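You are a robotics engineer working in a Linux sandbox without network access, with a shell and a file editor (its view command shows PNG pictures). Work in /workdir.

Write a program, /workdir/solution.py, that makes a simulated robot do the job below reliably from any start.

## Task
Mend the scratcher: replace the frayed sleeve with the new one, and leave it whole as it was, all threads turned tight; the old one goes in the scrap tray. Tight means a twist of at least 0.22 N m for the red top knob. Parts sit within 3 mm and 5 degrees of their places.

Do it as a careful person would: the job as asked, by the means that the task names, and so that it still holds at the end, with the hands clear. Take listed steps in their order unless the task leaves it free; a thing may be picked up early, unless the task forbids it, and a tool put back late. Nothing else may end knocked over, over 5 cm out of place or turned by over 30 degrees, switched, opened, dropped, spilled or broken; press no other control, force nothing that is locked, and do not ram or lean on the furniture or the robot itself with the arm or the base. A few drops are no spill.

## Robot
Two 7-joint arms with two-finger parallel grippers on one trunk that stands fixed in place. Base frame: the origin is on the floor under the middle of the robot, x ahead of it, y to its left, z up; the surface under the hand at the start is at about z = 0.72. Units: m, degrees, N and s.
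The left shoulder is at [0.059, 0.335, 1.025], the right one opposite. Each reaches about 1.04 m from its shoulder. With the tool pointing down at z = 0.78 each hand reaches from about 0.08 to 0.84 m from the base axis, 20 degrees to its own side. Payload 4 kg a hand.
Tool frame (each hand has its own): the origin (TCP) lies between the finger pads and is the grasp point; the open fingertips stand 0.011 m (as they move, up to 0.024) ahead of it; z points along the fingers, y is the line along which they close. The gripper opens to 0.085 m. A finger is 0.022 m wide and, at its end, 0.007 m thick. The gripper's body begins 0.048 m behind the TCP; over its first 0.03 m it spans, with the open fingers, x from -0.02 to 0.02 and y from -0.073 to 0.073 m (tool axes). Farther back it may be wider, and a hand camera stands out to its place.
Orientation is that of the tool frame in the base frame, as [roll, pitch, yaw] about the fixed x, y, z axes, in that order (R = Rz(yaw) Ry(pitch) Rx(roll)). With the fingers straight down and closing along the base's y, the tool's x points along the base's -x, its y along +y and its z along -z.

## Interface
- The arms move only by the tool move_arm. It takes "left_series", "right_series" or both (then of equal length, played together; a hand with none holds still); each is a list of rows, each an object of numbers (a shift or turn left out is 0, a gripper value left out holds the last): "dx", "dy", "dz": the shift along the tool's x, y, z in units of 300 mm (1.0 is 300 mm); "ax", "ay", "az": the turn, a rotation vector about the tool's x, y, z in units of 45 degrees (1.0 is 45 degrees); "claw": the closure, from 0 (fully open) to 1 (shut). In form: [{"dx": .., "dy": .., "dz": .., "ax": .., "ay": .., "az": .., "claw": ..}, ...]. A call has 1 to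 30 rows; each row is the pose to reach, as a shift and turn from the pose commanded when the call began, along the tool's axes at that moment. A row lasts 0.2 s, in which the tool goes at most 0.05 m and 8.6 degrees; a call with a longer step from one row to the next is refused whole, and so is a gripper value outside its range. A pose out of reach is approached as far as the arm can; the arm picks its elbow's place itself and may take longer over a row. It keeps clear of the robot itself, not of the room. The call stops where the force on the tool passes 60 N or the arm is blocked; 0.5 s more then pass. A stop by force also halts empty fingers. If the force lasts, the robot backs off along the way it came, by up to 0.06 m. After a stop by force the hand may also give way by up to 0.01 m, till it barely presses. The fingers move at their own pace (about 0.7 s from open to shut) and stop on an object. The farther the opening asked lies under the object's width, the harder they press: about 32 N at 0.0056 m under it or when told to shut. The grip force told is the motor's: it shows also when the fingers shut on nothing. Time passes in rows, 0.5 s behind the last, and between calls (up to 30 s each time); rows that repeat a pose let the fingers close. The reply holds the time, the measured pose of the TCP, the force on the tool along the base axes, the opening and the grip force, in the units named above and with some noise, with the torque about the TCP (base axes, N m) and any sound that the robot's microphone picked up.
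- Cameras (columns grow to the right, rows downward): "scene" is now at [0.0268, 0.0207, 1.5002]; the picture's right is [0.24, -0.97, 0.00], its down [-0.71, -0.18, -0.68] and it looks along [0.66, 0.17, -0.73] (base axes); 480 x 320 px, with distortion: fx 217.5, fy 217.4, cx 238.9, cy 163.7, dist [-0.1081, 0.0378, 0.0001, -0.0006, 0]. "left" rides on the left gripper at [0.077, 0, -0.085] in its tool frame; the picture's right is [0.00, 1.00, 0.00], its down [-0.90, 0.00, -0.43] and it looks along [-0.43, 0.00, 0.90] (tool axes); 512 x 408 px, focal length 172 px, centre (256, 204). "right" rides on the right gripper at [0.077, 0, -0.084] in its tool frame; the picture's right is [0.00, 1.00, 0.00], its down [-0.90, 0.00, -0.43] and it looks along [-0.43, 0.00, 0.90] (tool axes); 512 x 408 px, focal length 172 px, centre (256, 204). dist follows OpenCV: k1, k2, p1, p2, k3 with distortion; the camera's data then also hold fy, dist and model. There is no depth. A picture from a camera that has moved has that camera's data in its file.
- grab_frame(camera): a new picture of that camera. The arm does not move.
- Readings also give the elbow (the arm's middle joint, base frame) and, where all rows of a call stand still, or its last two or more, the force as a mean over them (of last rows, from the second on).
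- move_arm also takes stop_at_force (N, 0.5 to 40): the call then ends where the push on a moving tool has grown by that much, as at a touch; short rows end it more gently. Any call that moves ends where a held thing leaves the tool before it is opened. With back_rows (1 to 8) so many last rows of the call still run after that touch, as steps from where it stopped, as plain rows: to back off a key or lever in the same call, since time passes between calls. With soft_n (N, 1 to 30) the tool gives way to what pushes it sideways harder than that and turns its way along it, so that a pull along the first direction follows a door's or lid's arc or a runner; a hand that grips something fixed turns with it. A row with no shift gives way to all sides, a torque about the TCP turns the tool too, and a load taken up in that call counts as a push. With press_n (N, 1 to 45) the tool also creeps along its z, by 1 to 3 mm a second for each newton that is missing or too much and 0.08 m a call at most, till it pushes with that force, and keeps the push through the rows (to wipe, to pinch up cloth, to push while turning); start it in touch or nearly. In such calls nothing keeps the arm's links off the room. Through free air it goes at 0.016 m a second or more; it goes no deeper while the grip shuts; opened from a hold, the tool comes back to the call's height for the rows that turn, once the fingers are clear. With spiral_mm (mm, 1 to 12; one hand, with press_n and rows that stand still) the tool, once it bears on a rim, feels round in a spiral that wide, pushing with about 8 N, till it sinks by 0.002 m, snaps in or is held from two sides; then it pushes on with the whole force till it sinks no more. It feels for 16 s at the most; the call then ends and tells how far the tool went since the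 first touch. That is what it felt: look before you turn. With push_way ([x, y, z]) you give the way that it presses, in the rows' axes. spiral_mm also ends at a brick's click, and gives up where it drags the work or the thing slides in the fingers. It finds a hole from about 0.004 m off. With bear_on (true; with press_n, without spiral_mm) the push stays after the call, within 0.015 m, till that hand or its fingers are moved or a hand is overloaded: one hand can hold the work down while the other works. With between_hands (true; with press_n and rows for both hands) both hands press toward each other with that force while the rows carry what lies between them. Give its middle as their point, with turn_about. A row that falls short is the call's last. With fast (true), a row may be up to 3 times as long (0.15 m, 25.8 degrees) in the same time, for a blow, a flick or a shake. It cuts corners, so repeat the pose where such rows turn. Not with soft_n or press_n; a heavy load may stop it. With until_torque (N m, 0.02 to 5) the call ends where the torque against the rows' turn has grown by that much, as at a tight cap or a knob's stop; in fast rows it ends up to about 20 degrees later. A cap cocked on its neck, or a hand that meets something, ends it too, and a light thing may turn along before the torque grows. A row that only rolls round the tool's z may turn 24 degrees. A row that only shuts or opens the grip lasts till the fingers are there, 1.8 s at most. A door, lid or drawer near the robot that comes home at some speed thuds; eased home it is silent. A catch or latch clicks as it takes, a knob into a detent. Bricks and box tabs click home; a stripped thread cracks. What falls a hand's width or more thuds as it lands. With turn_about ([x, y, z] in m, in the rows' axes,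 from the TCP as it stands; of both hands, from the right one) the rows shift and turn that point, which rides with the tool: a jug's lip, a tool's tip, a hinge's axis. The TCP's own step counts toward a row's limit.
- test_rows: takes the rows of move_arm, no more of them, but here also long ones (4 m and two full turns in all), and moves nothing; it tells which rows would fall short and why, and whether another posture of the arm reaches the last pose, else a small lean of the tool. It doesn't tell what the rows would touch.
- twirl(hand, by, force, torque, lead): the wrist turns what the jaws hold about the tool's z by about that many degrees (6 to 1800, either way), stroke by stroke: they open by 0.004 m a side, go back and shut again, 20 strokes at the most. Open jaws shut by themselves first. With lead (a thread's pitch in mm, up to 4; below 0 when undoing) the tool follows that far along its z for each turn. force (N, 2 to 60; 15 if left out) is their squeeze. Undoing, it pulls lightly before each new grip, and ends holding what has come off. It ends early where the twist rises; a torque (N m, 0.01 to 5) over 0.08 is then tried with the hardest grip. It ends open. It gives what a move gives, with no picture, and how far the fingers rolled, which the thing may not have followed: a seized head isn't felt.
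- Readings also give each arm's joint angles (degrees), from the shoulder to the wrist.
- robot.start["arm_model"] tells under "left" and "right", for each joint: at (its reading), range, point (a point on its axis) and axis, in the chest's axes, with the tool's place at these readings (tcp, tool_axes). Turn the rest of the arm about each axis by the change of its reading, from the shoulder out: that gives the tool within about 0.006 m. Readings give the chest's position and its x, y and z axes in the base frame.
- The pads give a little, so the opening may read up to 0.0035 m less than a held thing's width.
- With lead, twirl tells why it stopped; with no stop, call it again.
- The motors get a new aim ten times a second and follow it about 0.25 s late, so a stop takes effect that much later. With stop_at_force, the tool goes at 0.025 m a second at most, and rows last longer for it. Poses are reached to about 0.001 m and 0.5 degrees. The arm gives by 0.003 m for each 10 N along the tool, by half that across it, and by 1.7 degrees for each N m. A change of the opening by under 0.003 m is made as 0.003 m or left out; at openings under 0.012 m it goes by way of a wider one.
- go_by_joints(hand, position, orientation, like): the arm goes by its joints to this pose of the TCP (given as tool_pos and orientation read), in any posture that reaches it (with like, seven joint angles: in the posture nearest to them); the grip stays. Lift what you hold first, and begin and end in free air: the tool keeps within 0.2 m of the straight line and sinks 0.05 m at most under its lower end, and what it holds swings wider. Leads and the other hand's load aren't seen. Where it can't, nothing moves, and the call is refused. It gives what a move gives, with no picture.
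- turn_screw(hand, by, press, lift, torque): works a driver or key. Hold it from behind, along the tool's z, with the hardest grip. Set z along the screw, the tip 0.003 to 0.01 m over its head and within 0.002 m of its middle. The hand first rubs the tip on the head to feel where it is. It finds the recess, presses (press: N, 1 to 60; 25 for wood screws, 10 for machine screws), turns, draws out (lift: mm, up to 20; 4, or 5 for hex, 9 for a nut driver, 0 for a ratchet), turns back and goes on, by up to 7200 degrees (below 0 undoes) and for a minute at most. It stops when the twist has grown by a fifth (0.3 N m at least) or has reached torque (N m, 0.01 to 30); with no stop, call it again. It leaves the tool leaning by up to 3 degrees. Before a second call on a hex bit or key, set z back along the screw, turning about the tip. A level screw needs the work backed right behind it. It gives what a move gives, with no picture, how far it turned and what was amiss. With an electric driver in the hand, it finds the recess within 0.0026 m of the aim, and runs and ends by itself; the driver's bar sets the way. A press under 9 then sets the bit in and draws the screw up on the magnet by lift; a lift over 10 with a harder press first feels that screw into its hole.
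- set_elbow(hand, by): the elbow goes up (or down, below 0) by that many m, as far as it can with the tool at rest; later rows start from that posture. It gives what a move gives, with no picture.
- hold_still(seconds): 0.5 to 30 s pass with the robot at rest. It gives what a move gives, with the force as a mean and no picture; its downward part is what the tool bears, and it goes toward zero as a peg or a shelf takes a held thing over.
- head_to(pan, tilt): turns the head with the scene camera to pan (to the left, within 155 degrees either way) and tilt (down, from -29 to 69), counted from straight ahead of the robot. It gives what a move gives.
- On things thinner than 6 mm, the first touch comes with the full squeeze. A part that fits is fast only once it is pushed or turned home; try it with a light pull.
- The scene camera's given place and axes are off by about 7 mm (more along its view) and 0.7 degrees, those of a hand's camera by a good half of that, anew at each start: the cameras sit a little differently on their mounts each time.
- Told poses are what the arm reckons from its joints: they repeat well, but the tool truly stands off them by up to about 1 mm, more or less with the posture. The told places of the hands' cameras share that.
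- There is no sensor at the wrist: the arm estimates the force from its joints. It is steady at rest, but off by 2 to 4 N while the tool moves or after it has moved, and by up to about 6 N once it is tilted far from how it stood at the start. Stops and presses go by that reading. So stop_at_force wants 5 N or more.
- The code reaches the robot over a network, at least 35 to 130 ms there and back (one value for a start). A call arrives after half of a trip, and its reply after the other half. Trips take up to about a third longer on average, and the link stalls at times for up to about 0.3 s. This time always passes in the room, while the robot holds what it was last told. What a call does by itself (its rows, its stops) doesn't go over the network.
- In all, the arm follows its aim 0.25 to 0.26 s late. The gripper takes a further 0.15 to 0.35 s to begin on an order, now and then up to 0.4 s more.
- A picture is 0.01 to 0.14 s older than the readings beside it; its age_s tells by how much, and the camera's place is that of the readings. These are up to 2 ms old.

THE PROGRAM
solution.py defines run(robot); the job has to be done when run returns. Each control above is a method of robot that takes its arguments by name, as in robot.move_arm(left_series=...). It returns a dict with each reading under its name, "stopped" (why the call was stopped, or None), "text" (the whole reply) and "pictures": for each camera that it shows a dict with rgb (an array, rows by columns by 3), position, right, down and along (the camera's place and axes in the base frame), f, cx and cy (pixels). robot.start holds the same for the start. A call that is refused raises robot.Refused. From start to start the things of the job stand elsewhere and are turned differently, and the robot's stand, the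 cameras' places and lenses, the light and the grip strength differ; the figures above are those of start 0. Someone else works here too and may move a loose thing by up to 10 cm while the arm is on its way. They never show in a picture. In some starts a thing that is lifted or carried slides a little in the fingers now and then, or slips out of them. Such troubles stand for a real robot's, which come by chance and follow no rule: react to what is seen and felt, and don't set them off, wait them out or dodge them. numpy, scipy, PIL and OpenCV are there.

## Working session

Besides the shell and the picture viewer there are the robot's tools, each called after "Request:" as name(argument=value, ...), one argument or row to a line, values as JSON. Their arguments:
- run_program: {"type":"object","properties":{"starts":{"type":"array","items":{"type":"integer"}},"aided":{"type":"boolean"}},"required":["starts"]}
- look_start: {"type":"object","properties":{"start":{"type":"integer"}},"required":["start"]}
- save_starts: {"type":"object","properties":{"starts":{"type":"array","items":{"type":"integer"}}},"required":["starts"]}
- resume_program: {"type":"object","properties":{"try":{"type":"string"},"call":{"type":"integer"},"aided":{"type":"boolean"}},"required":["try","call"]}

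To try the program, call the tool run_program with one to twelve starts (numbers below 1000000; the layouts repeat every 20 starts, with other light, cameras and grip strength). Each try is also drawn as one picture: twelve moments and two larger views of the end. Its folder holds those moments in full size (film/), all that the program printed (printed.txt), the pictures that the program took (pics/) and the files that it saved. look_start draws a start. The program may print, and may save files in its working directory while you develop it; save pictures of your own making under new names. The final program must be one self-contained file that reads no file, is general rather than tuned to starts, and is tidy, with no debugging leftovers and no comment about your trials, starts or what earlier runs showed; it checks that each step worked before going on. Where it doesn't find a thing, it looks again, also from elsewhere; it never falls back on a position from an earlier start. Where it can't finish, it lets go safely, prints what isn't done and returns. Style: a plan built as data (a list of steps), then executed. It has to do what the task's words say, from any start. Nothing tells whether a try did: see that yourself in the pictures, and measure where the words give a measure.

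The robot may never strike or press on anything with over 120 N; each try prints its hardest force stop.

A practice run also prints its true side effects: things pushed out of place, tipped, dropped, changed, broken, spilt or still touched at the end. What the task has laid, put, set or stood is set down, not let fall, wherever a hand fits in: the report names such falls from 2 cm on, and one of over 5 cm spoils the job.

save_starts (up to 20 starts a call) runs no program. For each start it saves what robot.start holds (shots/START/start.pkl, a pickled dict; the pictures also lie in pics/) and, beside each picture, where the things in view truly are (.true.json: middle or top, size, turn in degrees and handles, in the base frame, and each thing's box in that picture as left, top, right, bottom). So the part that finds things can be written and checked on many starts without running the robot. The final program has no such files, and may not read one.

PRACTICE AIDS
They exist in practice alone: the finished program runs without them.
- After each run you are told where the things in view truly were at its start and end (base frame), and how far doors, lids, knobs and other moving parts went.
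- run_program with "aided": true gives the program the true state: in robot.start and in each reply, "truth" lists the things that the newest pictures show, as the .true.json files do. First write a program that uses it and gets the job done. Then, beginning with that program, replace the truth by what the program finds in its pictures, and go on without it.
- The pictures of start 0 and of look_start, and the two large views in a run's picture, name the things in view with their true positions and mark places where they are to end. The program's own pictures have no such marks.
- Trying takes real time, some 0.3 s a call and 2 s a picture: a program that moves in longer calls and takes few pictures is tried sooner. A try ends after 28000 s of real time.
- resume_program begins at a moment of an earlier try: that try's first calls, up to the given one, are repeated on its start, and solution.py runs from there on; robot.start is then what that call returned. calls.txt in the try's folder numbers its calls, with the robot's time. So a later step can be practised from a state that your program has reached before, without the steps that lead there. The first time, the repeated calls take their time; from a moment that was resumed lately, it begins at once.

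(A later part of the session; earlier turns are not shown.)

View /workdir/pics/m_scene0.png

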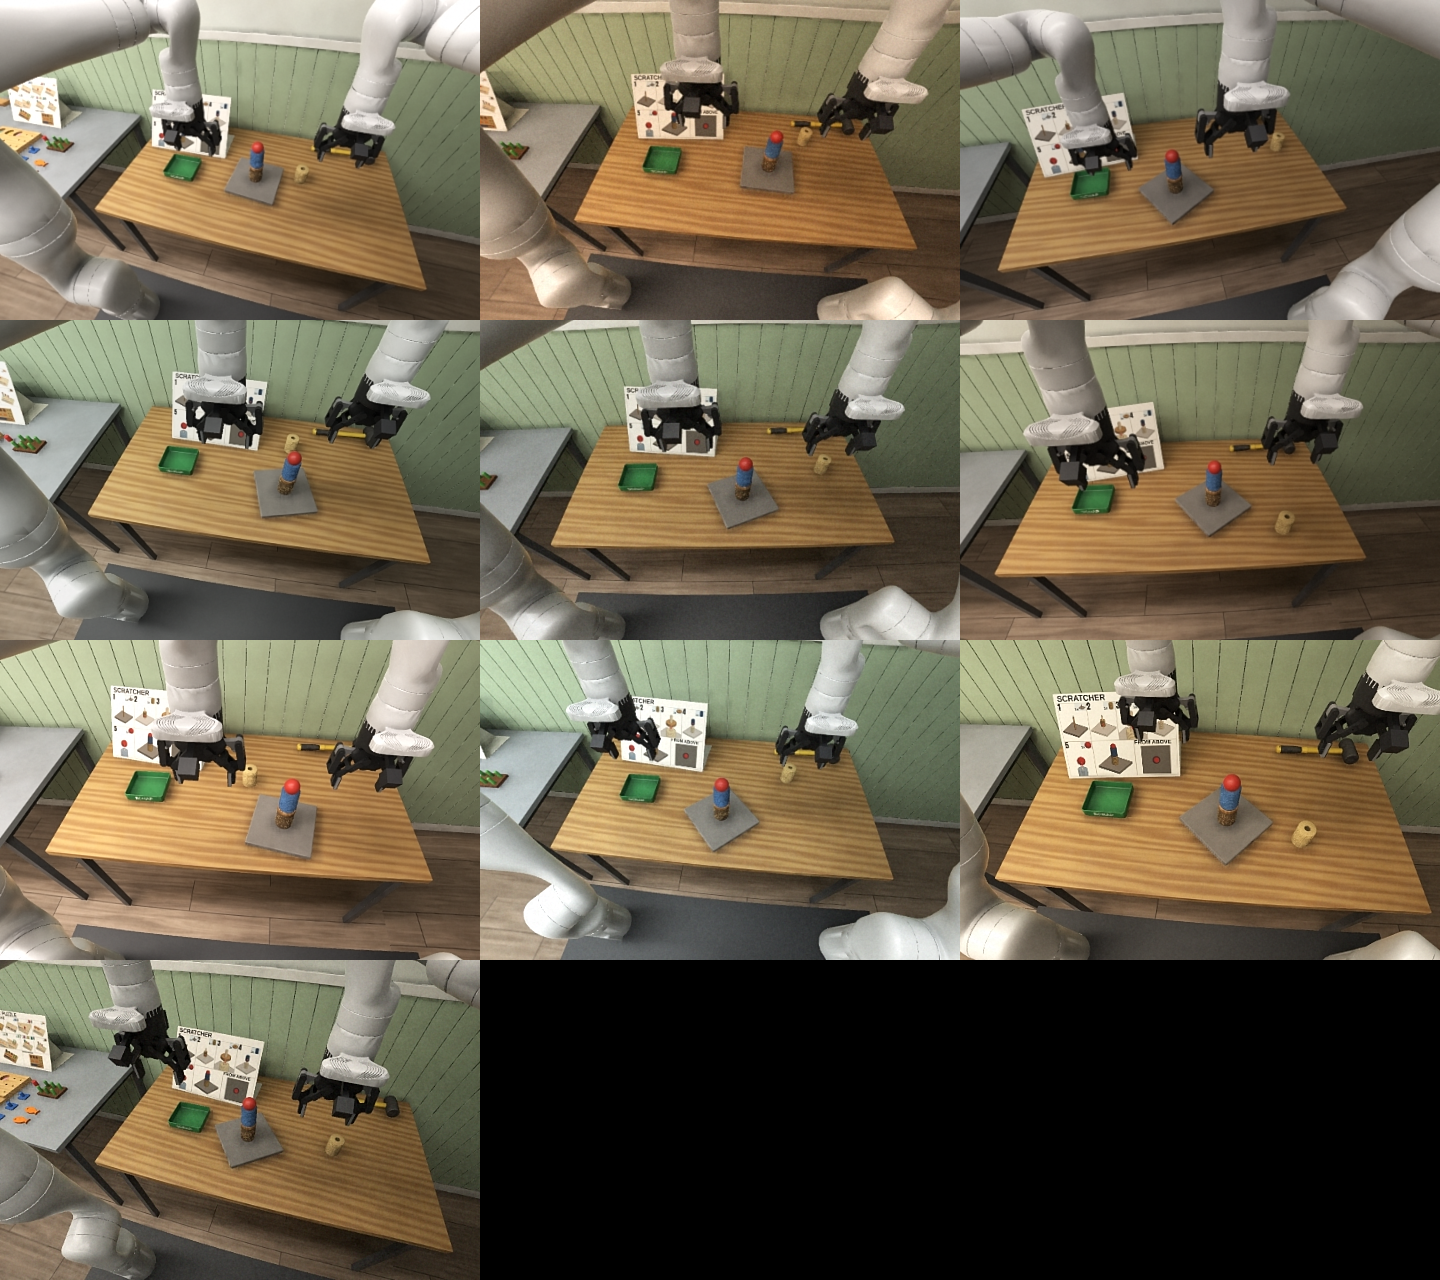

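View /workdir/pics/m_scene1.png

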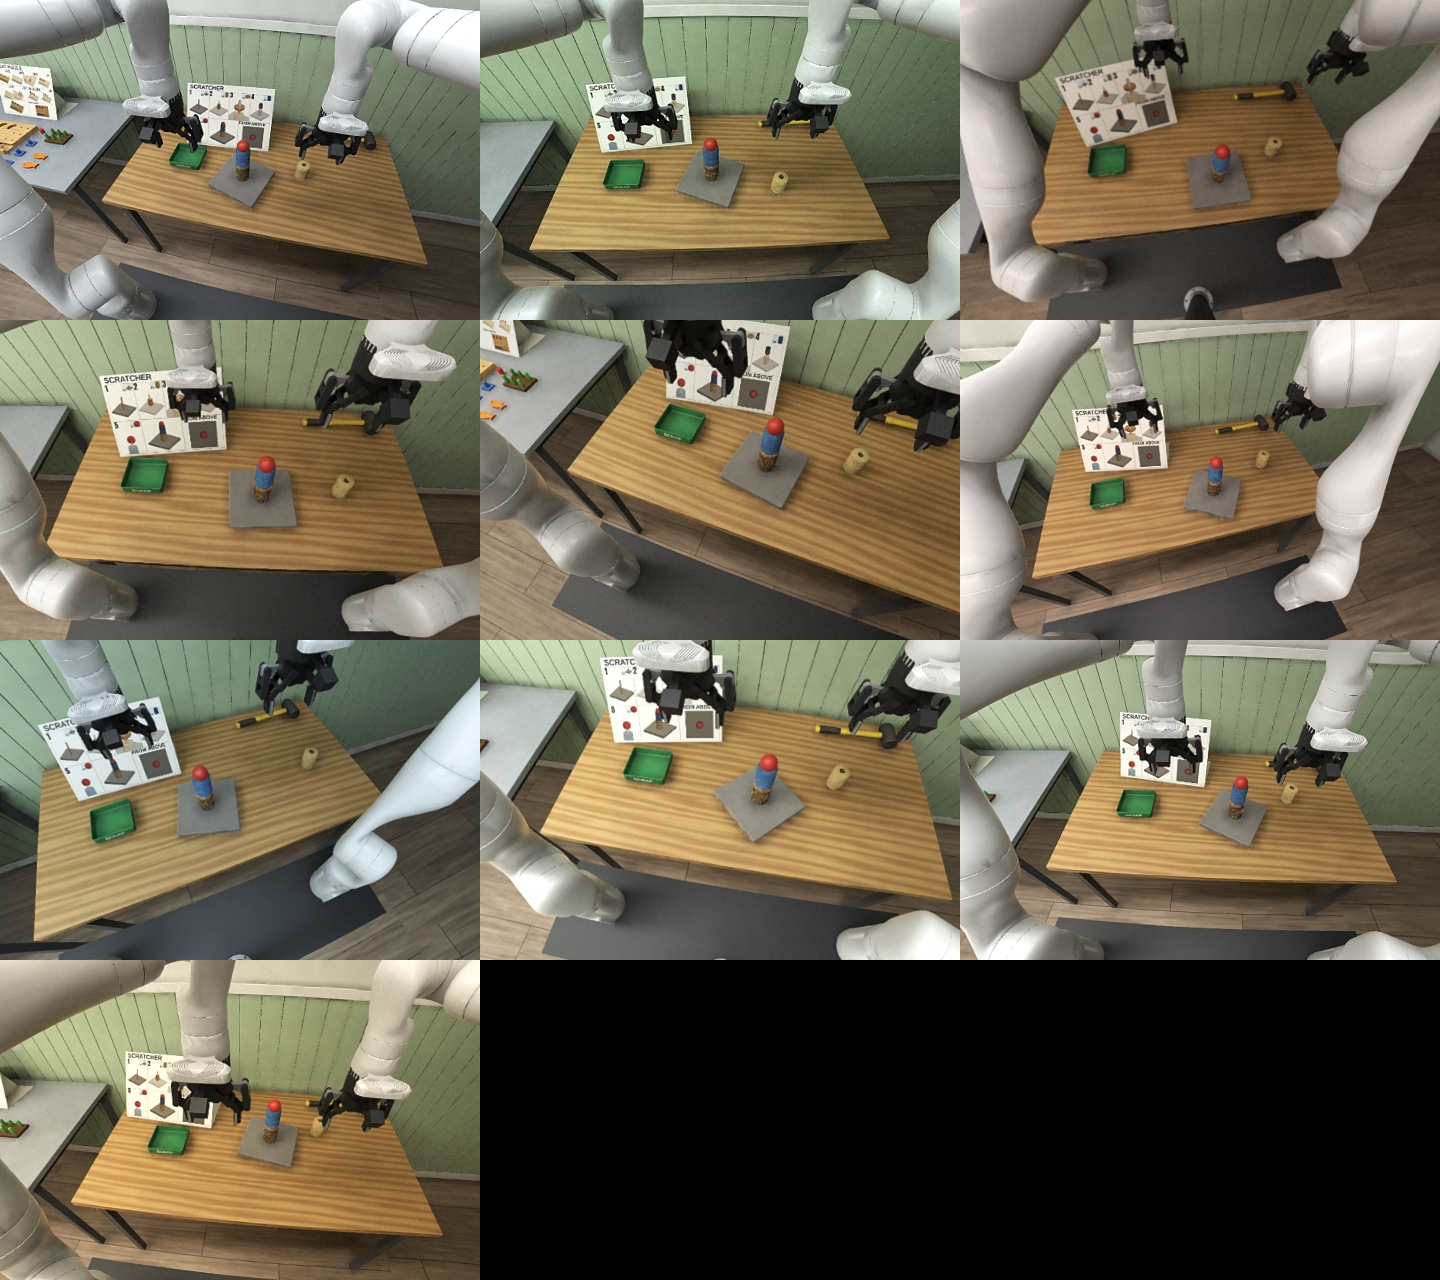

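```bash
mkdir -p /workdir/dev && cd /workdir/dev && cat > lib0.py <<'EOF'
import numpy as np, cv2, pickle
from scipy.spatial.transform import Rotation as Rot

def down(yaw=0.0):
    return Rot.from_euler('z', yaw, degrees=True) * Rot.from_euler('y', 180, degrees=True)

class Bot:
    def __init__(s, robot):
        s.r = robot; s.last = dict(robot.start); s.n = 0
    def take(s, rep, show=False):
        s.last.update(rep)
        if show: print(rep['text'])
        return rep
    def pos(s, h): return np.array(s.last[h + '_tool_pos'], float)
    def rot(s, h): return Rot.from_euler('xyz', s.last[h + '_orientation'], degrees=True)
    def rows(s, h, p, R, step=0.04, turn=8.0, claw=None, n=None):
        p0, R0 = s.pos(h), s.rot(h)
        d = R0.inv().apply(np.array(p) - p0); a = (R0.inv() * R).as_rotvec(degrees=True)
        n = n or int(max(1, np.ceil(np.linalg.norm(d) / step), np.ceil(np.linalg.norm(a) / turn)))
        out = []
        for i in range(1, n + 1):
            t = i / n
            row = dict(zip(('dx', 'dy', 'dz', 'ax', 'ay', 'az'), map(float, list(d * t / 0.3) + list(a * t / 45))))
            if claw is not None: row['claw'] = claw
            out.append(row)
        return out
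    def go(s, h, p, R=None, show=False, step=0.04, turn=8.0, claw=None, **kw):
        R = s.rot(h) if R is None else R
        while True:
            rows = s.rows(h, p, R, step, turn, claw)
            rep = s.take(s.r.move_arm(**{h + '_series': rows[:30]}, **kw), show)
            if len(rows) <= 30 or rep['stopped']: break
        print('go', h, np.round(p, 4), '->', rep[h + '_tool_pos'], rep[h + '_orientation'], 'F', rep[h + '_contact_force'], 'T', rep[h+'_ft_torque'], 'w', rep[h + '_grip_width'], rep[h+'_grasp_force'], 'J', rep[h+'_joint angles'], rep['stopped'], 't', rep['time'])
        return rep
    def grip(s, h, w, show=False):
        rep = s.take(s.r.move_arm(**{h + '_series': [{'claw': float(np.clip(1 - w / 0.085, 0, 1))}]}), show)
        print('grip', h, w, '->', rep[h + '_tool_pos'], 'F', rep[h + '_contact_force'], 'T', rep[h+'_ft_torque'], 'w', rep[h + '_grip_width'], rep[h+'_grasp_force'], rep['stopped'])
        return rep
    def snap(s, cam, name):
        rep = s.take(s.r.grab_frame(camera=cam))
        p = rep['pictures'][cam]
        cv2.imwrite(name + '.png', p['rgb'][..., ::-1])
        pickle.dump({k: v for k, v in rep.items()}, open(name + '.pkl', 'wb'))
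        return p
def truth(rep):
    return {t['name']: t for t in rep['truth']}
EOF
cat > e1.py <<'EOF'
def run(robot):
    b = Bot(robot)
    print(robot.start['truth'])
    T = truth(robot.start)
    c = np.array(T['scratcher base']['centre'][:2]); n = np.array(T['new sleeve']['centre'][:2])
    # leaflet
    b.go('left', [0.60, 0.33, 1.0], down(180) if False else down(0), show=True)
    b.snap('left', 'leaf0')
    R = Rot.from_euler('y', -25, degrees=True) * down(0)
    b.go('left', [0.66, 0.33, 0.95], R)
    b.snap('left', 'leaf1')
    b.go('left', [0.45, 0.35, 1.1], down(0))
    b.go('right', [n[0], n[1], 0.95], down(0))
    b.snap('right', 'new0')
    b.go('right', [n[0], n[1], 0.84], down(0))
    b.snap('right', 'new1')
    b.go('right', [n[0], n[1], 1.02], down(0))
    b.go('right', [c[0], c[1], 1.02], down(0))
    b.snap('right', 'top0')
    b.go('right', [c[0], c[1], 0.98], down(0))
    b.snap('right', 'top1')
    b.go('right', [c[0]-0.12, c[1], 0.98], down(0))
    R = Rot.from_euler('y', -45, degrees=True) * down(0)
    b.go('right', [c[0]-0.08, c[1], 0.88], R)
    b.snap('right', 'side0')
    b.snap('scene', 'scene0')
EOF
cat lib0.py e1.py > ../solution.py
```

```text
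(no output)
```

Request:
run_program(
  starts=[0],
  aided=true,
)

```text
start 0: the program ran to its end; ended at 19 s after 18 calls; force stops 0; side effects: none; picture: runs/002_start0/film.png
truly, at the start (base frame, m): scratcher base middle [0.654, 0.107, 0.822], turned -96.0 degrees; new sleeve middle [0.711, -0.093, 0.759], turned 14.0 degrees; wooden collar middle [0.654, 0.107, 0.827], turned -96.0 degrees; blue sleeve middle [0.654, 0.107, 0.873], turned -96.0 degrees; red top knob middle [0.654, 0.107, 0.932], turned -96.0 degrees; frayed sleeve middle [0.654, 0.107, 0.781], turned -96.0 degrees; claw scrap top [0.64, 0.46, 0.724], turned -90.0 degrees
truly, at the end (base frame, m): scratcher base middle [0.654, 0.107, 0.822], turned -96.0 degrees; new sleeve middle [0.711, -0.093, 0.759], turned 14.0 degrees; wooden collar middle [0.654, 0.107, 0.827], turned -96.0 degrees; blue sleeve middle [0.654, 0.107, 0.873], turned -96.0 degrees; red top knob middle [0.654, 0.107, 0.932], turned -96.0 degrees; frayed sleeve middle [0.654, 0.107, 0.781], turned -96.0 degrees; claw scrap top [0.64, 0.46, 0.724], turned -90.0 degrees; scrap tray middle [0.64, 0.46, 0.737], turned -90.0 degrees
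: 0.1
left_joint angles: [-11.9, 35.6, -22.3, 68.0, 13.0, 78.8, 170.9]
left_elbow: [0.2958, 0.386, 1.368]
right_tool_pos: [0.4409, -0.132, 1.1238]
right_orientation: [179.9, 0.1, 180.0]
right_contact_force: [0.9, 0.4, 1.0]
right_ft_torque: [-0.07, 0.0, 0.06]
right_grip_width: 0.0851
right_grasp_force: 0.0
right_joint angles: [4.4, 18.9, -34.3, 72.7, 10.5, 91.4, 143.0]
right_elbow: [0.193, -0.3259, 1.4241]
left joints allow a turn about the tool's z of: [30.0, -360.0]
chest position: [-0.0, -0.0, 1.0248]
chest axes: [[1.0, 0.0, 0.0], [0.0, 1.0, 0.0], [0.0, 0.0, 1.0]]
head pan, tilt: [14.0, 46.9]
go left [0.6  0.33 1.  ] -> [0.6003, 0.33, 0.999] [-180.0, 0.0, -180.0] F [0.4, 1.1, 0.7] T [-0.29, 0.0, -0.06] w 0.0851 0.1 J [-11.9, 35.6, -22.3, 68.0, 13.0, 78.8, 170.9] None t 2.1
go left [0.66 0.33 0.95] -> [0.6596, 0.3302, 0.9518] [-179.9, 24.9, -179.7] F [0.4, 3.5, 1.5] T [-0.49, 0.01, -0.11] w 0.0851 0.1 J [-16.3, 30.9, -24.8, 92.0, 23.3, 36.2, 161.2] None t 3.7
go left [0.45 0.35 1.1 ] -> [0.4494, 0.3511, 1.0991] [179.7, 0.4, 179.8] F [0.8, 1.6, 0.4] T [-0.34, 0.09, -0.11] w 0.0851 0.1 J [-29.0, 12.9, -33.3, 84.4, 7.4, 84.5, 175.9] None t 6.0
go right [ 0.711 -0.093  0.95 ] -> [0.711, -0.0931, 0.9501] [179.9, 0.0, 180.0] F [0.9, -1.3, 1.4] T [0.12, 0.51, -0.17] w 0.0851 0.1 J [17.8, 67.5, -25.4, 10.9, 23.8, 102.6, 157.4] None t 8.6
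go right [ 0.711 -0.093  0.84 ] -> [0.7108, -0.0937, 0.8399] [180.0, 0.1, 179.9] F [0.8, 0.4, 1.8] T [-0.21, 0.19, 0.03] w 0.0851 0.2 J [13.7, 67.2, -25.5, 33.6, 23.6, 82.0, 152.3] None t 9.9
go right [ 0.711 -0.093  1.02 ] -> [0.7099, -0.0929, 0.9658] [179.9, 0.1, 180.0] F [3.8, -0.4, 0.0] T [0.12, 0.69, -0.2] w 0.0851 0.2 J [19.6, 69.6, -23.1, 2.2, 22.8, 108.2, 159.5] None t 11.7
go right [0.654 0.107 1.02 ] -> [0.7043, -0.0778, 0.9691] [179.9, 0.4, 179.9] F [1.2, -1.5, -0.4] T [0.2, 0.15, -0.31] w 0.0851 0.0 J [21.1, 69.7, -22.9, 1.2, 22.8, 108.8, 158.3] None t 12.8
go right [0.654 0.107 0.98 ] -> [0.6976, -0.059, 0.9692] [179.8, 0.5, -180.0] F [2.2, -0.7, -0.2] T [0.06, 0.46, -0.11] w 0.0851 0.0 J [22.8, 69.7, -22.7, 1.2, 22.6, 108.7, 156.7] None t 14.2
go right [0.534 0.107 0.98 ] -> [0.5337, 0.1063, 0.98] [-179.8, 0.1, 179.8] F [1.9, 0.3, 1.1] T [-0.01, 0.38, -0.14] w 0.0851 0.0 J [35.8, 53.5, -24.2, 37.0, 19.5, 92.0, 129.7] None t 16.4
go right [0.574 0.107 0.88 ] -> [0.5746, 0.1074, 0.8811] [179.7, 45.1, -179.9] F [0.1, 0.2, 2.2] T [-0.03, 0.19, -0.17] w 0.0851 0.1 J [62.0, 45.8, 10.5, 88.8, 60.6, 33.2, 75.0] None t 18.3
```

```bash
cd /workdir; ls -R runs/002_start0 | head -80; cat runs/002_start0/calls.txt; head -c 2500 runs/002_start0/printed.txt
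```

```text
runs/002_start0:
calls.txt
film
film.png
leaf0.pkl
leaf0.png
leaf1.pkl
leaf1.png
new0.pkl
new0.png
new1.pkl
new1.png
pics
printed.txt
scene0.pkl
scene0.png
side0.pkl
side0.png
solution.py
top0.pkl
top0.png
top1.pkl
top1.png

runs/002_start0/film:
00_0s.png
01_0s.png
02_6s.png
03_6s.png
04_12s.png
05_12s.png
06_18s.png
07_18s.png
08_19s.png
09_19s.png
10_19s.png
11_19s.png

runs/002_start0/pics:
000_left.json
000_left.png
000_right.json
000_right.png
000_scene.json
000_scene.png
002_left.json
002_left.png
004_left.json
004_left.png
008_right.json
008_right.png
010_right.json
010_right.png
014_right.json
014_right.png
016_right.json
016_right.png
020_right.json
020_right.png
021_scene.json
021_scene.png
1 2.1 s move_arm
2 2.3 s grab_frame
3 3.7 s move_arm
4 3.8 s grab_frame
5 6.0 s move_arm
6 8.6 s move_arm
7 8.7 s grab_frame
8 9.9 s move_arm
9 10.0 s grab_frame
10 11.7 s move_arm
11 12.8 s move_arm
12 12.9 s grab_frame
13 14.2 s move_arm
14 14.3 s grab_frame
15 16.4 s move_arm
16 18.3 s move_arm
17 18.4 s grab_frame
18 18.5 s grab_frame
[{'name': 'scratcher base', 'centre': [0.654, 0.107, 0.822], 'size': [0.22, 0.22, 0.204], 'yaw': -96.0, 'tilt': 0, 'foot_top_z': [0.72, 0.924]}, {'name': 'new sleeve', 'centre': [0.711, -0.093, 0.759], 'size': [0.056, 0.056, 0.078], 'yaw': 14.0, 'tilt': 0, 'foot_top_z': [0.72, 0.798]}, {'name': 'wooden collar', 'centre': [0.654, 0.107, 0.827], 'size': [0.06, 0.06, 0.014], 'yaw': -96.0, 'tilt': 0, 'foot_top_z': [0.82, 0.834]}, {'name': 'blue sleeve', 'centre': [0.654, 0.107, 0.873], 'size': [0.056, 0.056, 0.078], 'yaw': -96.0, 'tilt': 0, 'foot_top_z': [0.834, 0.912]}, {'name': 'red top knob', 'centre': [0.654, 0.107, 0.932], 'size': [0.048, 0.048, 0.039], 'yaw': -96.0, 'tilt': 0, 'foot_top_z': [0.912, 0.951]}, {'name': 'frayed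 sleeve', 'centre': [0.654, 0.107, 0.781], 'size': [0.056, 0.056, 0.078], 'yaw': -96.0, 'tilt': 0, 'foot_top_z': [0.742, 0.82]}, {'name': 'claw scrap', 'top': [0.64, 0.46, 0.724], 'size': [0.144, 0.124], 'yaw': -90.0}]
time: 2.1
left_tool_pos: [0.6003, 0.33, 0.999]
left_orientation: [-180.0, 0.0, -180.0]
left_contact_force: [0.4, 1.1, 0.7]
left_ft_torque: [-0.29, 0.0, -0.06]
left_grip_width: 0.0851
left_grasp_force: 0.1
left_joint angles: [-11.9, 35.6, -22.3, 68.0, 13.0, 78.8, 170.9]
left_elbow: [0.2958, 0.386, 1.368]
right_tool_pos: [0.4409, -0.132, 1.1238]
right_orientation: [179.9, 0.1, 180.0]
right_contact_force: [0.9, 0.4, 1.0]
right_ft_torque: [-0.07, 0.0, 0.06]
right_grip_width: 0.0851
right_grasp_force: 0.0
right_joint angles: [4.4, 18.9, -34.3, 72.7, 10.5, 91.4, 143.0]
right_elbow: [0.193, -0.3259, 1.4241]
left joints allow a turn about the tool's z of: [30.0, -360.0]
chest position: [-0.0, -0.0, 1.0248]
chest axes: [[1.0, 0.0, 0.0], [0.0, 1.0, 0.0], [0.0, 0.0, 1.0]]
head pan, tilt: [14.0, 46.9]
go left [0.6  0.33 1.  ] -> [0.6003, 0.33, 0.999] [-180.0, 0.0, -180.0] F [0.4, 1.1, 0.7] T [-0.29, 0.0, -0.06] w 0.0851 0.1 J [-11.9, 35.6, -22.3, 68.0, 13.0, 78.8, 170.9] None t 2.1
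go left [0.66 0.33 0.95] -> [0.6596, 0.3302, 0.9518] [-179.9, 24.9, -179.7] F [0.4, 3.5, 1.5] T [-0.49, 0.01, -0.11] w 0.0851 0.1 J [-16.3, 30.9, -24.8, 92.0, 23.3, 36.2, 161.2] None t 3.7
go left [0.45 0.35 1.1 ] -> [0.4494, 0.3511, 1.0991] [179.7, 0.4, 179.8] F [0.8, 1.6, 0.4] T [-0.34, 0.09, -0.11] w 0.0851 0.1 J [-29.0, 12.9, -33.3, 84.4, 7.4, 84.5, 175.9] None t 6.0
go right [ 0.711 -0.093  0.95 ] -> [0.711, -0.0931, 0.9501] [179.9, 0.0, 180.0] F [0.9, -1.3, 1.4] T [0.12, 0.51, -0.17] w 0.0851 0.1 J [17.8, 67.5, -25.4, 10.9, 23.8, 102.6, 157.4] None 
```

View /workdir/runs/002_start0/film.png

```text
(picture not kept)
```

```bash
cd /workdir; python3 -c "
import cv2,numpy as np
d='runs/002_start0/'
ims=[cv2.resize(cv2.imread(d+n+'.png')[::-1,::-1],None,fx=1.6,fy=1.6,interpolation=cv2.INTER_CUBIC) for n in ['leaf0','leaf1','new1','side0']]
cv2.imwrite('pics/a.png',np.vstack([np.hstack(ims[:2]),np.hstack(ims[2:])]))
"
```

```text
(no output)
```

View /workdir/pics/a.png

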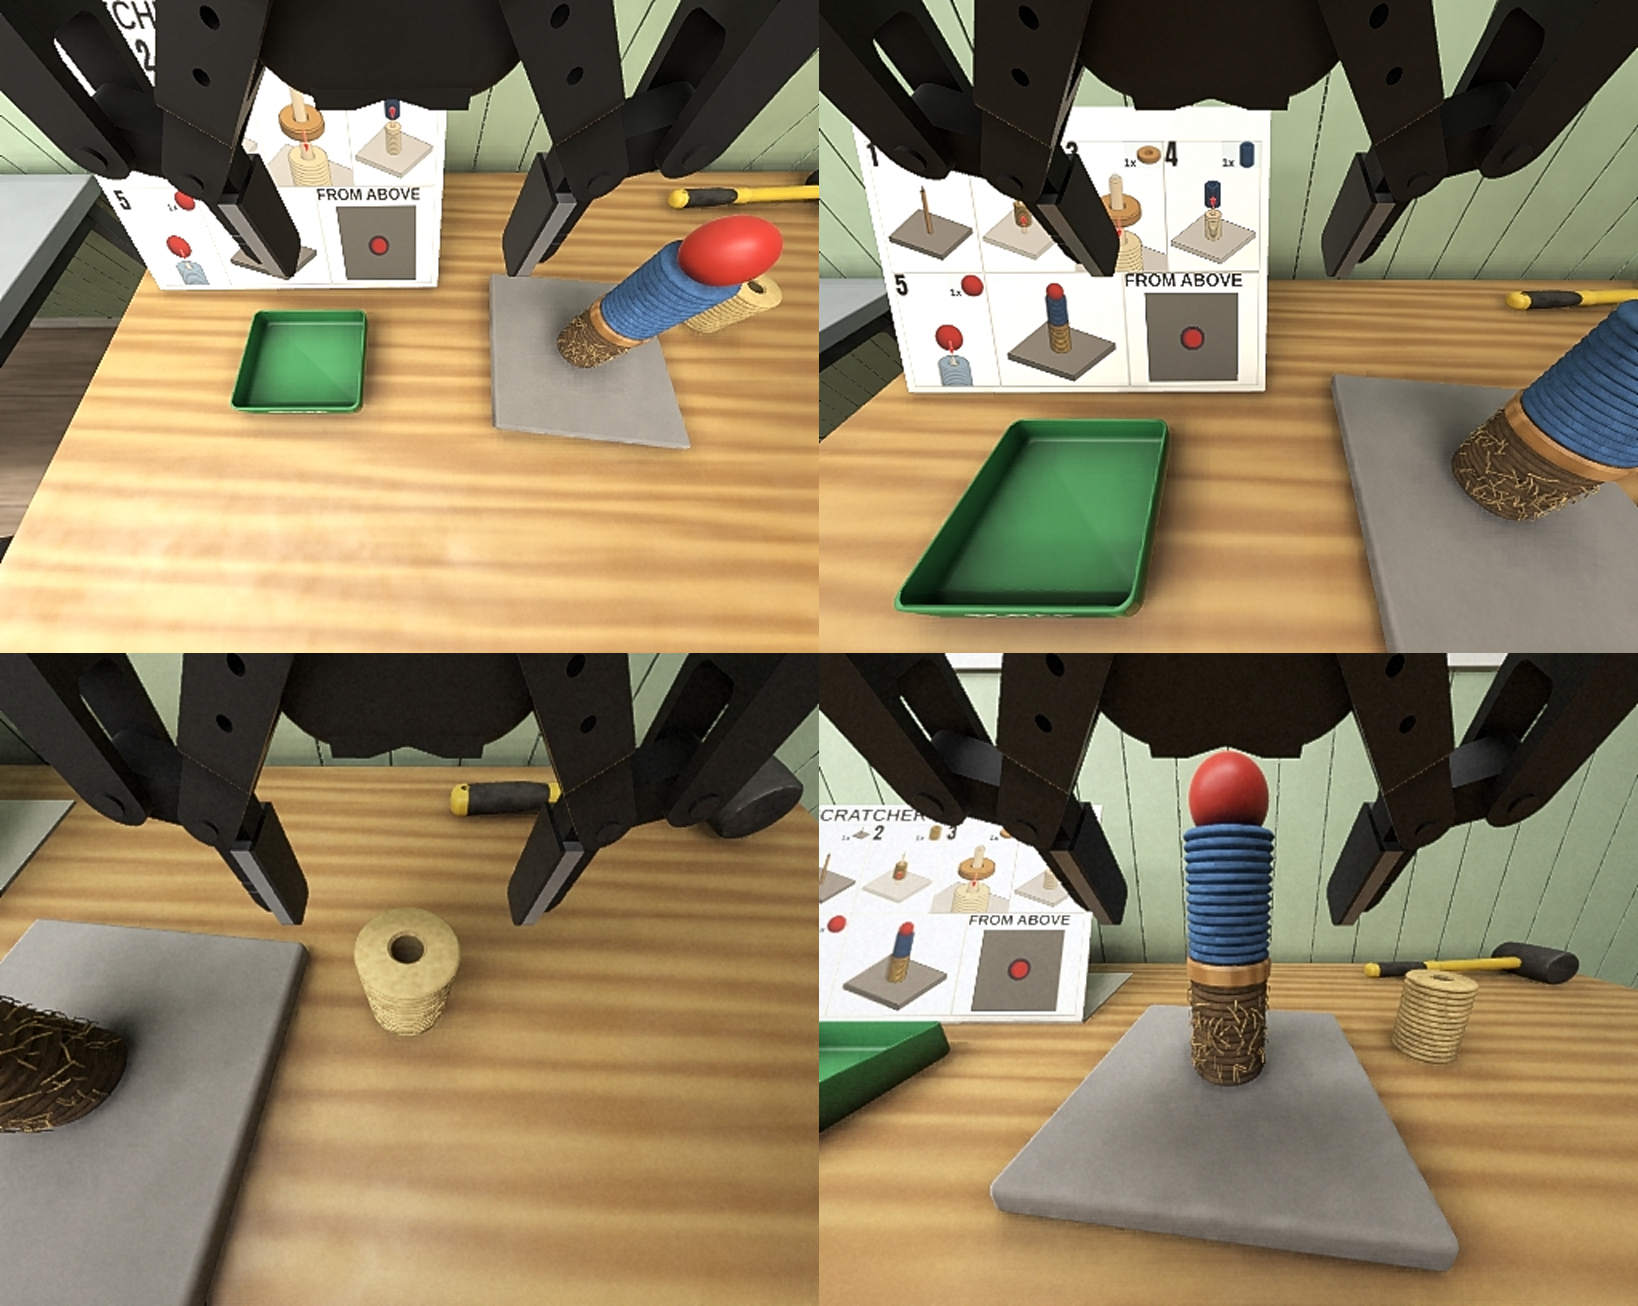

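```bash
cd /workdir/dev && cat > e2.py <<'EOF'
def tr(b, cam='left'):
    rep = b.take(b.r.grab_frame(camera=cam))
    for t in rep['truth']:
        if t['name'] in ('red top knob', 'scratcher base', 'blue sleeve'): print('     ', t['name'], t['centre'], t['yaw'], t['tilt'], t['foot_top_z'])
def run(robot):
    b = Bot(robot)
    T = truth(robot.start)
    c = np.array(T['scratcher base']['centre'][:2]); n = np.array(T['new sleeve']['centre'][:2])
    b.go('right', [0.4, -0.35, 1.1], down(0))
    b.go('left', [c[0], c[1], 1.0], down(0))
    b.snap('left', 'top0')
    b.go('left', [c[0], c[1], 0.937], down(0))
    b.snap('left', 'top1')
    b.grip('left', 0.04, show=False)
    b.snap('left', 'top2')
    for i in range(8):
        rep = b.take(robot.twirl(hand='left', by=-180, force=30, lead=-2))
        print([l for l in rep['text'].split('\n') if not l.startswith(('right','chest','head'))])
        tr(b)
        if rep['left_grasp_force'] > 5: break
    b.snap('left', 'top3')
EOF
cat lib0.py e2.py > ../solution.py
```

```text
(no output)
```

Request:
run_program(
  starts=[0],
  aided=true,
)

```text
start 0: the program ran to its end; ended at 210 s after 24 calls; force stops 0; side effects: none; picture: runs/003_start0/film.png
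truly, at the start (base frame, m): scratcher base middle [0.654, 0.107, 0.822], turned -96.0 degrees; new sleeve middle [0.711, -0.093, 0.759], turned 14.0 degrees; wooden collar middle [0.654, 0.107, 0.827], turned -96.0 degrees; blue sleeve middle [0.654, 0.107, 0.873], turned -96.0 degrees; red top knob middle [0.654, 0.107, 0.932], turned -96.0 degrees; frayed sleeve middle [0.654, 0.107, 0.781], turned -96.0 degrees; claw scrap top [0.64, 0.46, 0.724], turned -90.0 degrees
truly, at the end (base frame, m): scratcher base middle [0.654, 0.107, 0.822], turned -96.0 degrees; new sleeve middle [0.711, -0.093, 0.759], turned 14.0 degrees; wooden collar middle [0.654, 0.107, 0.827], turned -96.0 degrees; blue sleeve middle [0.654, 0.107, 0.873], turned -96.0 degrees; red top knob middle [0.654, 0.107, 0.937], turned -104.0 degrees; frayed sleeve middle [0.654, 0.107, 0.781], turned -96.0 degrees; claw scrap top [0.64, 0.46, 0.724], turned -90.0 degrees; scrap tray middle [0.64, 0.46, 0.737], turned -90.0 degrees
 -96.0 0 [0.834, 0.912]
      red top knob [0.654, 0.107, 0.934] -97.0 0 [0.914, 0.954]
['time: 130.6', 'left_tool_pos: [0.6553, 0.1064, 0.9411]', 'left_orientation: [-178.7, -0.1, 0.2]', 'left_contact_force: [1.4, 1.8, 3.4]', 'left_mean force: [1.43, 1.82, 3.41]', 'left_ft_torque: [-0.37, 0.16, -0.05]', 'left_grip_width: 0.0701', 'left_grasp_force: 0.0', 'left_joint angles: [22.3, 50.8, 3.5, 46.6, -1.5, 83.1, -20.1]', 'left_elbow: [0.364, 0.2111, 1.2911]', 'fingers rolled: -180.0', 'strokes: 3']
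      scratcher base [0.654, 0.107, 0.822] -96.0 0 [0.72, 0.924]
      blue sleeve [0.654, 0.107, 0.873] -96.0 0 [0.834, 0.912]
      red top knob [0.654, 0.107, 0.935] 82.0 0 [0.915, 0.954]
['time: 157.0', 'left_tool_pos: [0.655, 0.1065, 0.9422]', 'left_orientation: [-178.8, 0.0, 0.3]', 'left_contact_force: [0.9, 1.4, 2.5]', 'left_mean force: [0.9, 1.47, 2.49]', 'left_ft_torque: [-0.36, -0.04, -0.1]', 'left_grip_width: 0.0691', 'left_grasp_force: 0.1', 'left_joint angles: [22.0, 50.8, 2.7, 46.4, -1.0, 83.3, -20.4]', 'left_elbow: [0.3642, 0.213, 1.291]', 'fingers rolled: -180.0', 'strokes: 3']
      scratcher base [0.654, 0.107, 0.822] -96.0 0 [0.72, 0.924]
      blue sleeve [0.654, 0.107, 0.873] -96.0 0 [0.834, 0.912]
      red top knob [0.654, 0.107, 0.935] -101.0 0 [0.916, 0.955]
['time: 184.0', 'left_tool_pos: [0.655, 0.1065, 0.9432]', 'left_orientation: [-178.4, 0.0, 0.4]', 'left_contact_force: [1.0, -0.6, 1.7]', 'left_mean force: [0.97, -0.6, 1.71]', 'left_ft_torque: [0.03, 0.16, -0.05]', 'left_grip_width: 0.0691', 'left_grasp_force: 0.0', 'left_joint angles: [22.1, 50.9, 2.4, 45.9, -0.4, 83.8, -20.9]', 'left_elbow: [0.3651, 0.212, 1.29]', 'fingers rolled: -180.0', 'strokes: 3']
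      scratcher base [0.654, 0.107, 0.822] -96.0 0 [0.72, 0.924]
      blue sleeve [0.654, 0.107, 0.873] -96.0 0 [0.834, 0.912]
      red top knob [0.654, 0.107, 0.936] 77.0 0 [0.916, 0.956]
['time: 209.6', 'left_tool_pos: [0.6552, 0.1063, 0.9441]', 'left_orientation: [-178.3, 0.0, 0.5]', 'left_contact_force: [0.6, 0.3, 1.1]', 'left_mean force: [0.59, 0.42, 1.09]', 'left_ft_torque: [-0.25, 0.1, 0.14]', 'left_grip_width: 0.0678', 'left_grasp_force: 0.2', 'left_joint angles: [22.0, 50.9, 2.1, 45.7, 0.0, 84.0, -21.2]', 'left_elbow: [0.365, 0.2129, 1.2899]', 'fingers rolled: -180.0', 'strokes: 3']
      scratcher base [0.654, 0.107, 0.822] -96.0 0 [0.72, 0.924]
      blue sleeve [0.654, 0.107, 0.873] -96.0 0 [0.834, 0.912]
      red top knob [0.654, 0.107, 0.937] -104.0 0 [0.917, 0.956]
```

```bash
cd /workdir; cut -c1-420 runs/003_start0/printed.txt | grep -v 'scratcher base\|blue sleeve' | head -16; python3 -c "
import cv2,numpy as np
d='runs/003_start0/'
ims=[cv2.resize(cv2.imread(d+n+'.png')[::-1,::-1],None,fx=1.2,fy=1.2,interpolation=cv2.INTER_CUBIC) for n in ['top0','top1','top2','top3']]
cv2.imwrite('pics/a.png',np.vstack([np.hstack(ims[:2]),np.hstack(ims[2:])]))
"
```

```text
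go right [ 0.4  -0.35  1.1 ] -> [0.4, -0.3498, 1.0995] [179.9, 0.1, 180.0] F [0.5, 1.5, 0.5] T [-0.26, 0.21, -0.11] w 0.0851 0.0 J [-53.9, 9.0, -58.3, 91.4, 7.5, 83.9, 175.2] None t 2.2
go left [0.654 0.107 1.   ] -> [0.6543, 0.1069, 1.0002] [179.9, 0.0, -180.0] F [1.1, 1.1, 1.9] T [-0.37, 0.14, 0.02] w 0.0851 0.0 J [13.5, 51.6, -24.2, 37.3, 18.9, 93.6, 152.1] None t 4.4
go left [0.654 0.107 0.937] -> [0.6541, 0.1078, 0.9371] [-180.0, 0.2, -180.0] F [0.2, 1.0, 2.8] T [-0.34, -0.11, 0.0] w 0.0851 0.1 J [11.8, 52.3, -24.3, 48.0, 19.3, 82.6, 150.2] None t 5.6
grip left 0.04 -> [0.6538, 0.1069, 0.9373] F [1.7, -2.2, 2.2] T [0.04, -0.05, 0.07] w 0.0477 30.8 None
['time: 27.5', 'left_tool_pos: [0.6563, 0.1067, 0.9381]', 'left_orientation: [-179.8, -0.2, -0.8]', 'left_contact_force: [0.4, 1.0, 2.3]', 'left_mean force: [0.46, 1.03, 2.29]', 'left_ft_torque: [-0.32, -0.02, -0.01]', 'left_grip_width: 0.0701', 'left_grasp_force: 0.1', 'left_joint angles: [24.3, 50.5, 10.4, 47.9, -7.9, 82.0, -15.8]', 'left_elbow: [0.3592, 0.201, 1.2908]', 'fingers rolled: -180.0', 'strokes: 3']
      red top knob [0.654, 0.107, 0.932] 84.0 0 [0.913, 0.952]
['time: 53.5', 'left_tool_pos: [0.6548, 0.1067, 0.9387]', 'left_orientation: [-179.5, -0.1, -0.6]', 'left_contact_force: [0.5, 0.2, 2.5]', 'left_mean force: [0.5, 0.21, 2.46]', 'left_ft_torque: [-0.18, 0.16, 0.05]', 'left_grip_width: 0.0701', 'left_grasp_force: 0.0', 'left_joint angles: [23.5, 50.4, 7.6, 47.9, -5.4, 82.1, -17.3]', 'left_elbow: [0.36, 0.2051, 1.2921]', 'fingers rolled: -180.0', 'strokes: 3']
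      red top knob [0.654, 0.107, 0.933] -96.0 0 [0.913, 0.952]
['time: 79.4', 'left_tool_pos: [0.655, 0.1066, 0.9396]', 'left_orientation: [-179.1, 0.1, -0.3]', 'left_contact_force: [0.8, 0.6, 1.1]', 'left_mean force: [0.75, 0.59, 1.16]', 'left_ft_torque: [-0.09, 0.05, 0.06]', 'left_grip_width: 0.0701', 'left_grasp_force: 0.0', 'left_joint angles: [22.9, 50.7, 5.7, 47.0, -3.7, 82.8, -18.5]', 'left_elbow: [0.362, 0.2079, 1.2911]', 'fingers rolled: -180.0', 'strokes: 3']
      red top knob [0.654, 0.107, 0.933] 84.0 0 [0.914, 0.953]
['time: 104.7', 'left_tool_pos: [0.6554, 0.1066, 0.9401]', 'left_orientation: [-178.7, 0.4, -0.3]', 'left_contact_force: [2.6, 2.4, 2.5]', 'left_mean force: [2.64, 2.39, 2.49]', 'left_ft_torque: [-0.42, 0.32, 0.09]', 'left_grip_width: 0.0701', 'left_grasp_force: 0.1', 'left_joint angles: [22.6, 51.1, 4.4, 46.0, -2.3, 83.8, -19.2]', 'left_elbow: [0.3648, 0.2089, 1.2879]', 'fingers rolled: -180.0', 'strokes: 3']
      red top knob [0.654, 0.107, 0.934] -97.0 0 [0.914, 0.954]
['time: 130.6', 'left_tool_pos: [0.6553, 0.1064, 0.9411]', 'left_orientation: [-178.7, -0.1, 0.2]', 'left_contact_force: [1.4, 1.8, 3.4]', 'left_mean force: [1.43, 1.82, 3.41]', 'left_ft_torque: [-0.37, 0.16, -0.05]', 'left_grip_width: 0.0701', 'left_grasp_force: 0.0', 'left_joint angles: [22.3, 50.8, 3.5, 46.6, -1.5, 83.1, -20.1]', 'left_elbow: [0.364, 0.2111, 1.2911]', 'fingers rolled: -180.0', 'strokes: 3']
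      red top knob [0.654, 0.107, 0.935] 82.0 0 [0.915, 0.954]
['time: 157.0', 'left_tool_pos: [0.655, 0.1065, 0.9422]', 'left_orientation: [-178.8, 0.0, 0.3]', 'left_contact_force: [0.9, 1.4, 2.5]', 'left_mean force: [0.9, 1.47, 2.49]', 'left_ft_torque: [-0.36, -0.04, -0.1]', 'left_grip_width: 0.0691', 'left_grasp_force: 0.1', 'left_joint angles: [22.0, 50.8, 2.7, 46.4, -1.0, 83.3, -20.4]', 'left_elbow: [0.3642, 0.213, 1.291]', 'fingers rolled: -180.0', 'strokes: 3']
      red top knob [0.654, 0.107, 0.935] -101.0 0 [0.916, 0.955]
```

View /workdir/pics/a.png

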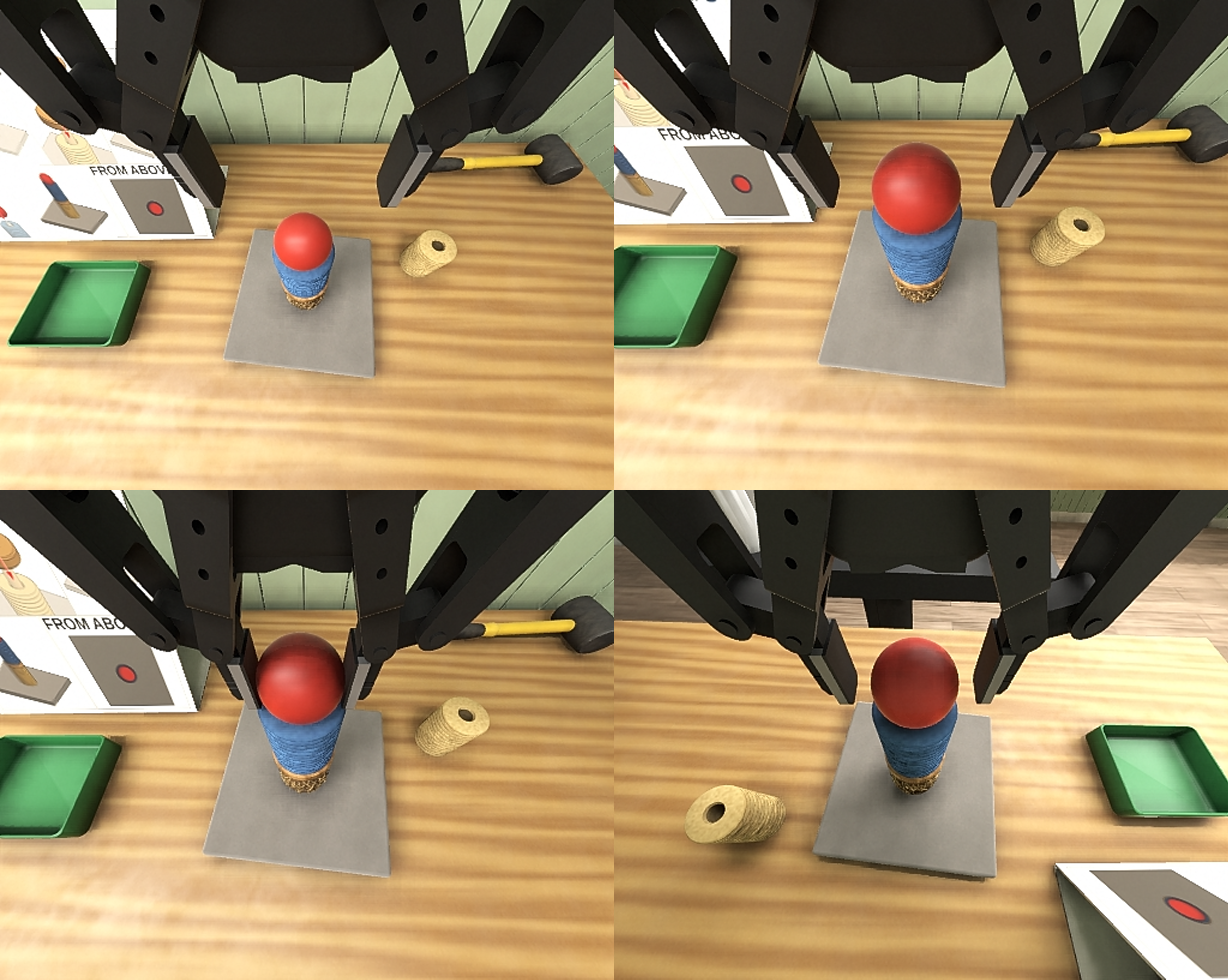

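```bash
cd /workdir/dev && cat > e3.py <<'EOF'
def tr(b, cam='left'):
    rep = b.take(b.r.grab_frame(camera=cam))
    for t in rep['truth']:
        if t['name'] in ('red top knob',): print('     ', t['name'], t['centre'], t['yaw'], t['tilt'], t['foot_top_z'])
def run(robot):
    b = Bot(robot)
    c = np.array([0.654,0.107])
    for i in range(8):
        rep = b.take(robot.twirl(hand='left', by=-360, force=30, lead=-1.25))
        print([l for l in rep['text'].split('\n') if not l.startswith(('right','chest','head'))])
        tr(b)
        if rep['left_grasp_force'] > 5: break
    b.snap('left', 'top3')
    b.go('left', b.pos('left')+[0,0,0.03])
    b.go('left', b.pos('left')+[-0.1,0.15,0.0], down(0))
    R = Rot.from_euler('y', -65, degrees=True) * down(0)
    b.go('right', [c[0]-0.12, c[1]-0.1, 0.95], R)
    b.go('right', [c[0]-0.02, c[1], 0.93], R)
    b.snap('right', 'side0')
    b.snap('left', 'held')
EOF
cat lib0.py e3.py > ../solution.py
```

```text
(no output)
```

Request:
resume_program(
  try="003_start0",
  call=24,
  aided=true,
)

```text
start 0: the program ran to its end; ended at 316 s after 13 calls; force stops 0; side effects: claw knob is still touched; picture: runs/004_start0/film.png
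truly, at the start (base frame, m): scratcher base middle [0.654, 0.107, 0.822], turned -96.0 degrees; new sleeve middle [0.711, -0.093, 0.759], turned 14.0 degrees; wooden collar middle [0.654, 0.107, 0.827], turned -96.0 degrees; blue sleeve middle [0.654, 0.107, 0.873], turned -96.0 degrees; red top knob middle [0.654, 0.107, 0.932], turned -96.0 degrees; frayed sleeve middle [0.654, 0.107, 0.781], turned -96.0 degrees; claw scrap top [0.64, 0.46, 0.724], turned -90.0 degrees
truly, at the end (base frame, m): scratcher base middle [0.654, 0.107, 0.822], turned -96.0 degrees; new sleeve middle [0.711, -0.093, 0.759], turned 14.0 degrees; wooden collar middle [0.654, 0.107, 0.827], turned -96.0 degrees; blue sleeve middle [0.654, 0.107, 0.873], turned -96.0 degrees; red top knob middle [0.553, 0.254, 0.975], turned 75.0 degrees; frayed sleeve middle [0.654, 0.107, 0.781], turned -96.0 degrees; claw scrap top [0.64, 0.46, 0.724], turned -90.0 degrees; scrap tray middle [0.64, 0.46, 0.737], turned -90.0 degrees; leaflet middle [0.855, 0.496, 0.853], turned -89.0 degrees
['time: 253.8', 'left_tool_pos: [0.6555, 0.1063, 0.9453]', 'left_orientation: [-178.4, -0.1, 0.7]', 'left_contact_force: [0.2, -1.5, 2.1]', 'left_mean force: [0.26, -1.53, 2.01]', 'left_ft_torque: [0.0, 0.0, -0.01]', 'left_grip_width: 0.0678', 'left_grasp_force: 0.1', 'left_joint angles: [21.6, 50.9, 1.2, 45.6, 0.6, 84.0, -21.6]', 'left_elbow: [0.365, 0.2149, 1.29]', 'fingers rolled: -360.0', 'strokes: 4']
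      red top knob [0.654, 0.107, 0.938] -104.0 0 [0.918, 0.957]
['time: 297.1', 'left_tool_pos: [0.6555, 0.1062, 0.9467]', 'left_orientation: [-177.6, -0.2, 1.0]', 'left_contact_force: [1.2, 1.3, 1.9]', 'left_mean force: [1.18, 1.24, 1.86]', 'left_ft_torque: [-0.2, -0.08, 0.03]', 'left_grip_width: 0.0678', 'left_grasp_force: 0.1', 'left_joint angles: [22.1, 51.0, 1.6, 45.1, 1.1, 84.6, -22.3]', 'left_elbow: [0.3651, 0.2119, 1.289]', 'fingers rolled: -360.0', 'strokes: 4']
      red top knob [0.654, 0.107, 0.939] -104.0 0 [0.919, 0.959]
['time: 306.6', 'left_tool_pos: [0.6543, 0.1057, 0.9531]', 'left_orientation: [177.7, -1.2, 151.2]', 'left_contact_force: [0.5, 2.4, 0.2]', 'left_ft_torque: [-0.38, -0.06, 0.02]', 'left_grip_width: 0.0461', 'left_grasp_force: 31.8', 'left_joint angles: [32.1, 52.3, 30.7, 44.9, -21.3, 87.8, -162.2]', 'left_elbow: [0.3469, 0.157, 1.2799]', 'fingers rolled: -150.0', 'strokes: 2', 'stopped: it has come off its thread and is still held']
      red top knob [0.654, 0.106, 0.945] 46.0 5 [0.923, 0.968]
go left [0.6543 0.1057 0.9831] -> [0.6535, 0.1052, 0.9828] [177.7, -1.3, 151.1] F [0.8, 1.6, -0.4] T [-0.33, 0.05, 0.03] w 0.0461 32.0 J [31.3, 51.8, 30.8, 40.1, -21.2, 92.8, -163.0] None t 307.7
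go left [0.5535 0.2552 0.9828] -> [0.5531, 0.2548, 0.9831] [179.9, 0.0, -179.7] F [0.7, -0.2, 0.7] T [-0.12, -0.02, -0.14] w 0.0461 32.1 J [32.3, 31.8, 39.6, 81.3, -20.3, 74.2, -171.7] None t 309.4
go right [0.534 0.007 0.95 ] -> [0.535, 0.0053, 0.9499] [-179.8, 64.8, -179.8] F [0.9, 0.9, 3.0] T [-0.41, 0.45, -0.01] w 0.0851 0.2 J [39.6, 40.5, -28.7, 116.6, 108.9, 71.0, 33.9] None t 314.0
go right [0.634 0.107 0.93 ] -> [0.6341, 0.1082, 0.9308] [179.8, 65.2, 179.8] F [-0.1, 1.4, 2.5] T [-0.27, 0.33, -0.03] w 0.0851 0.0 J [41.6, 52.9, -25.1, 88.6, 107.9, 64.8, 49.9] None t 316.2
```

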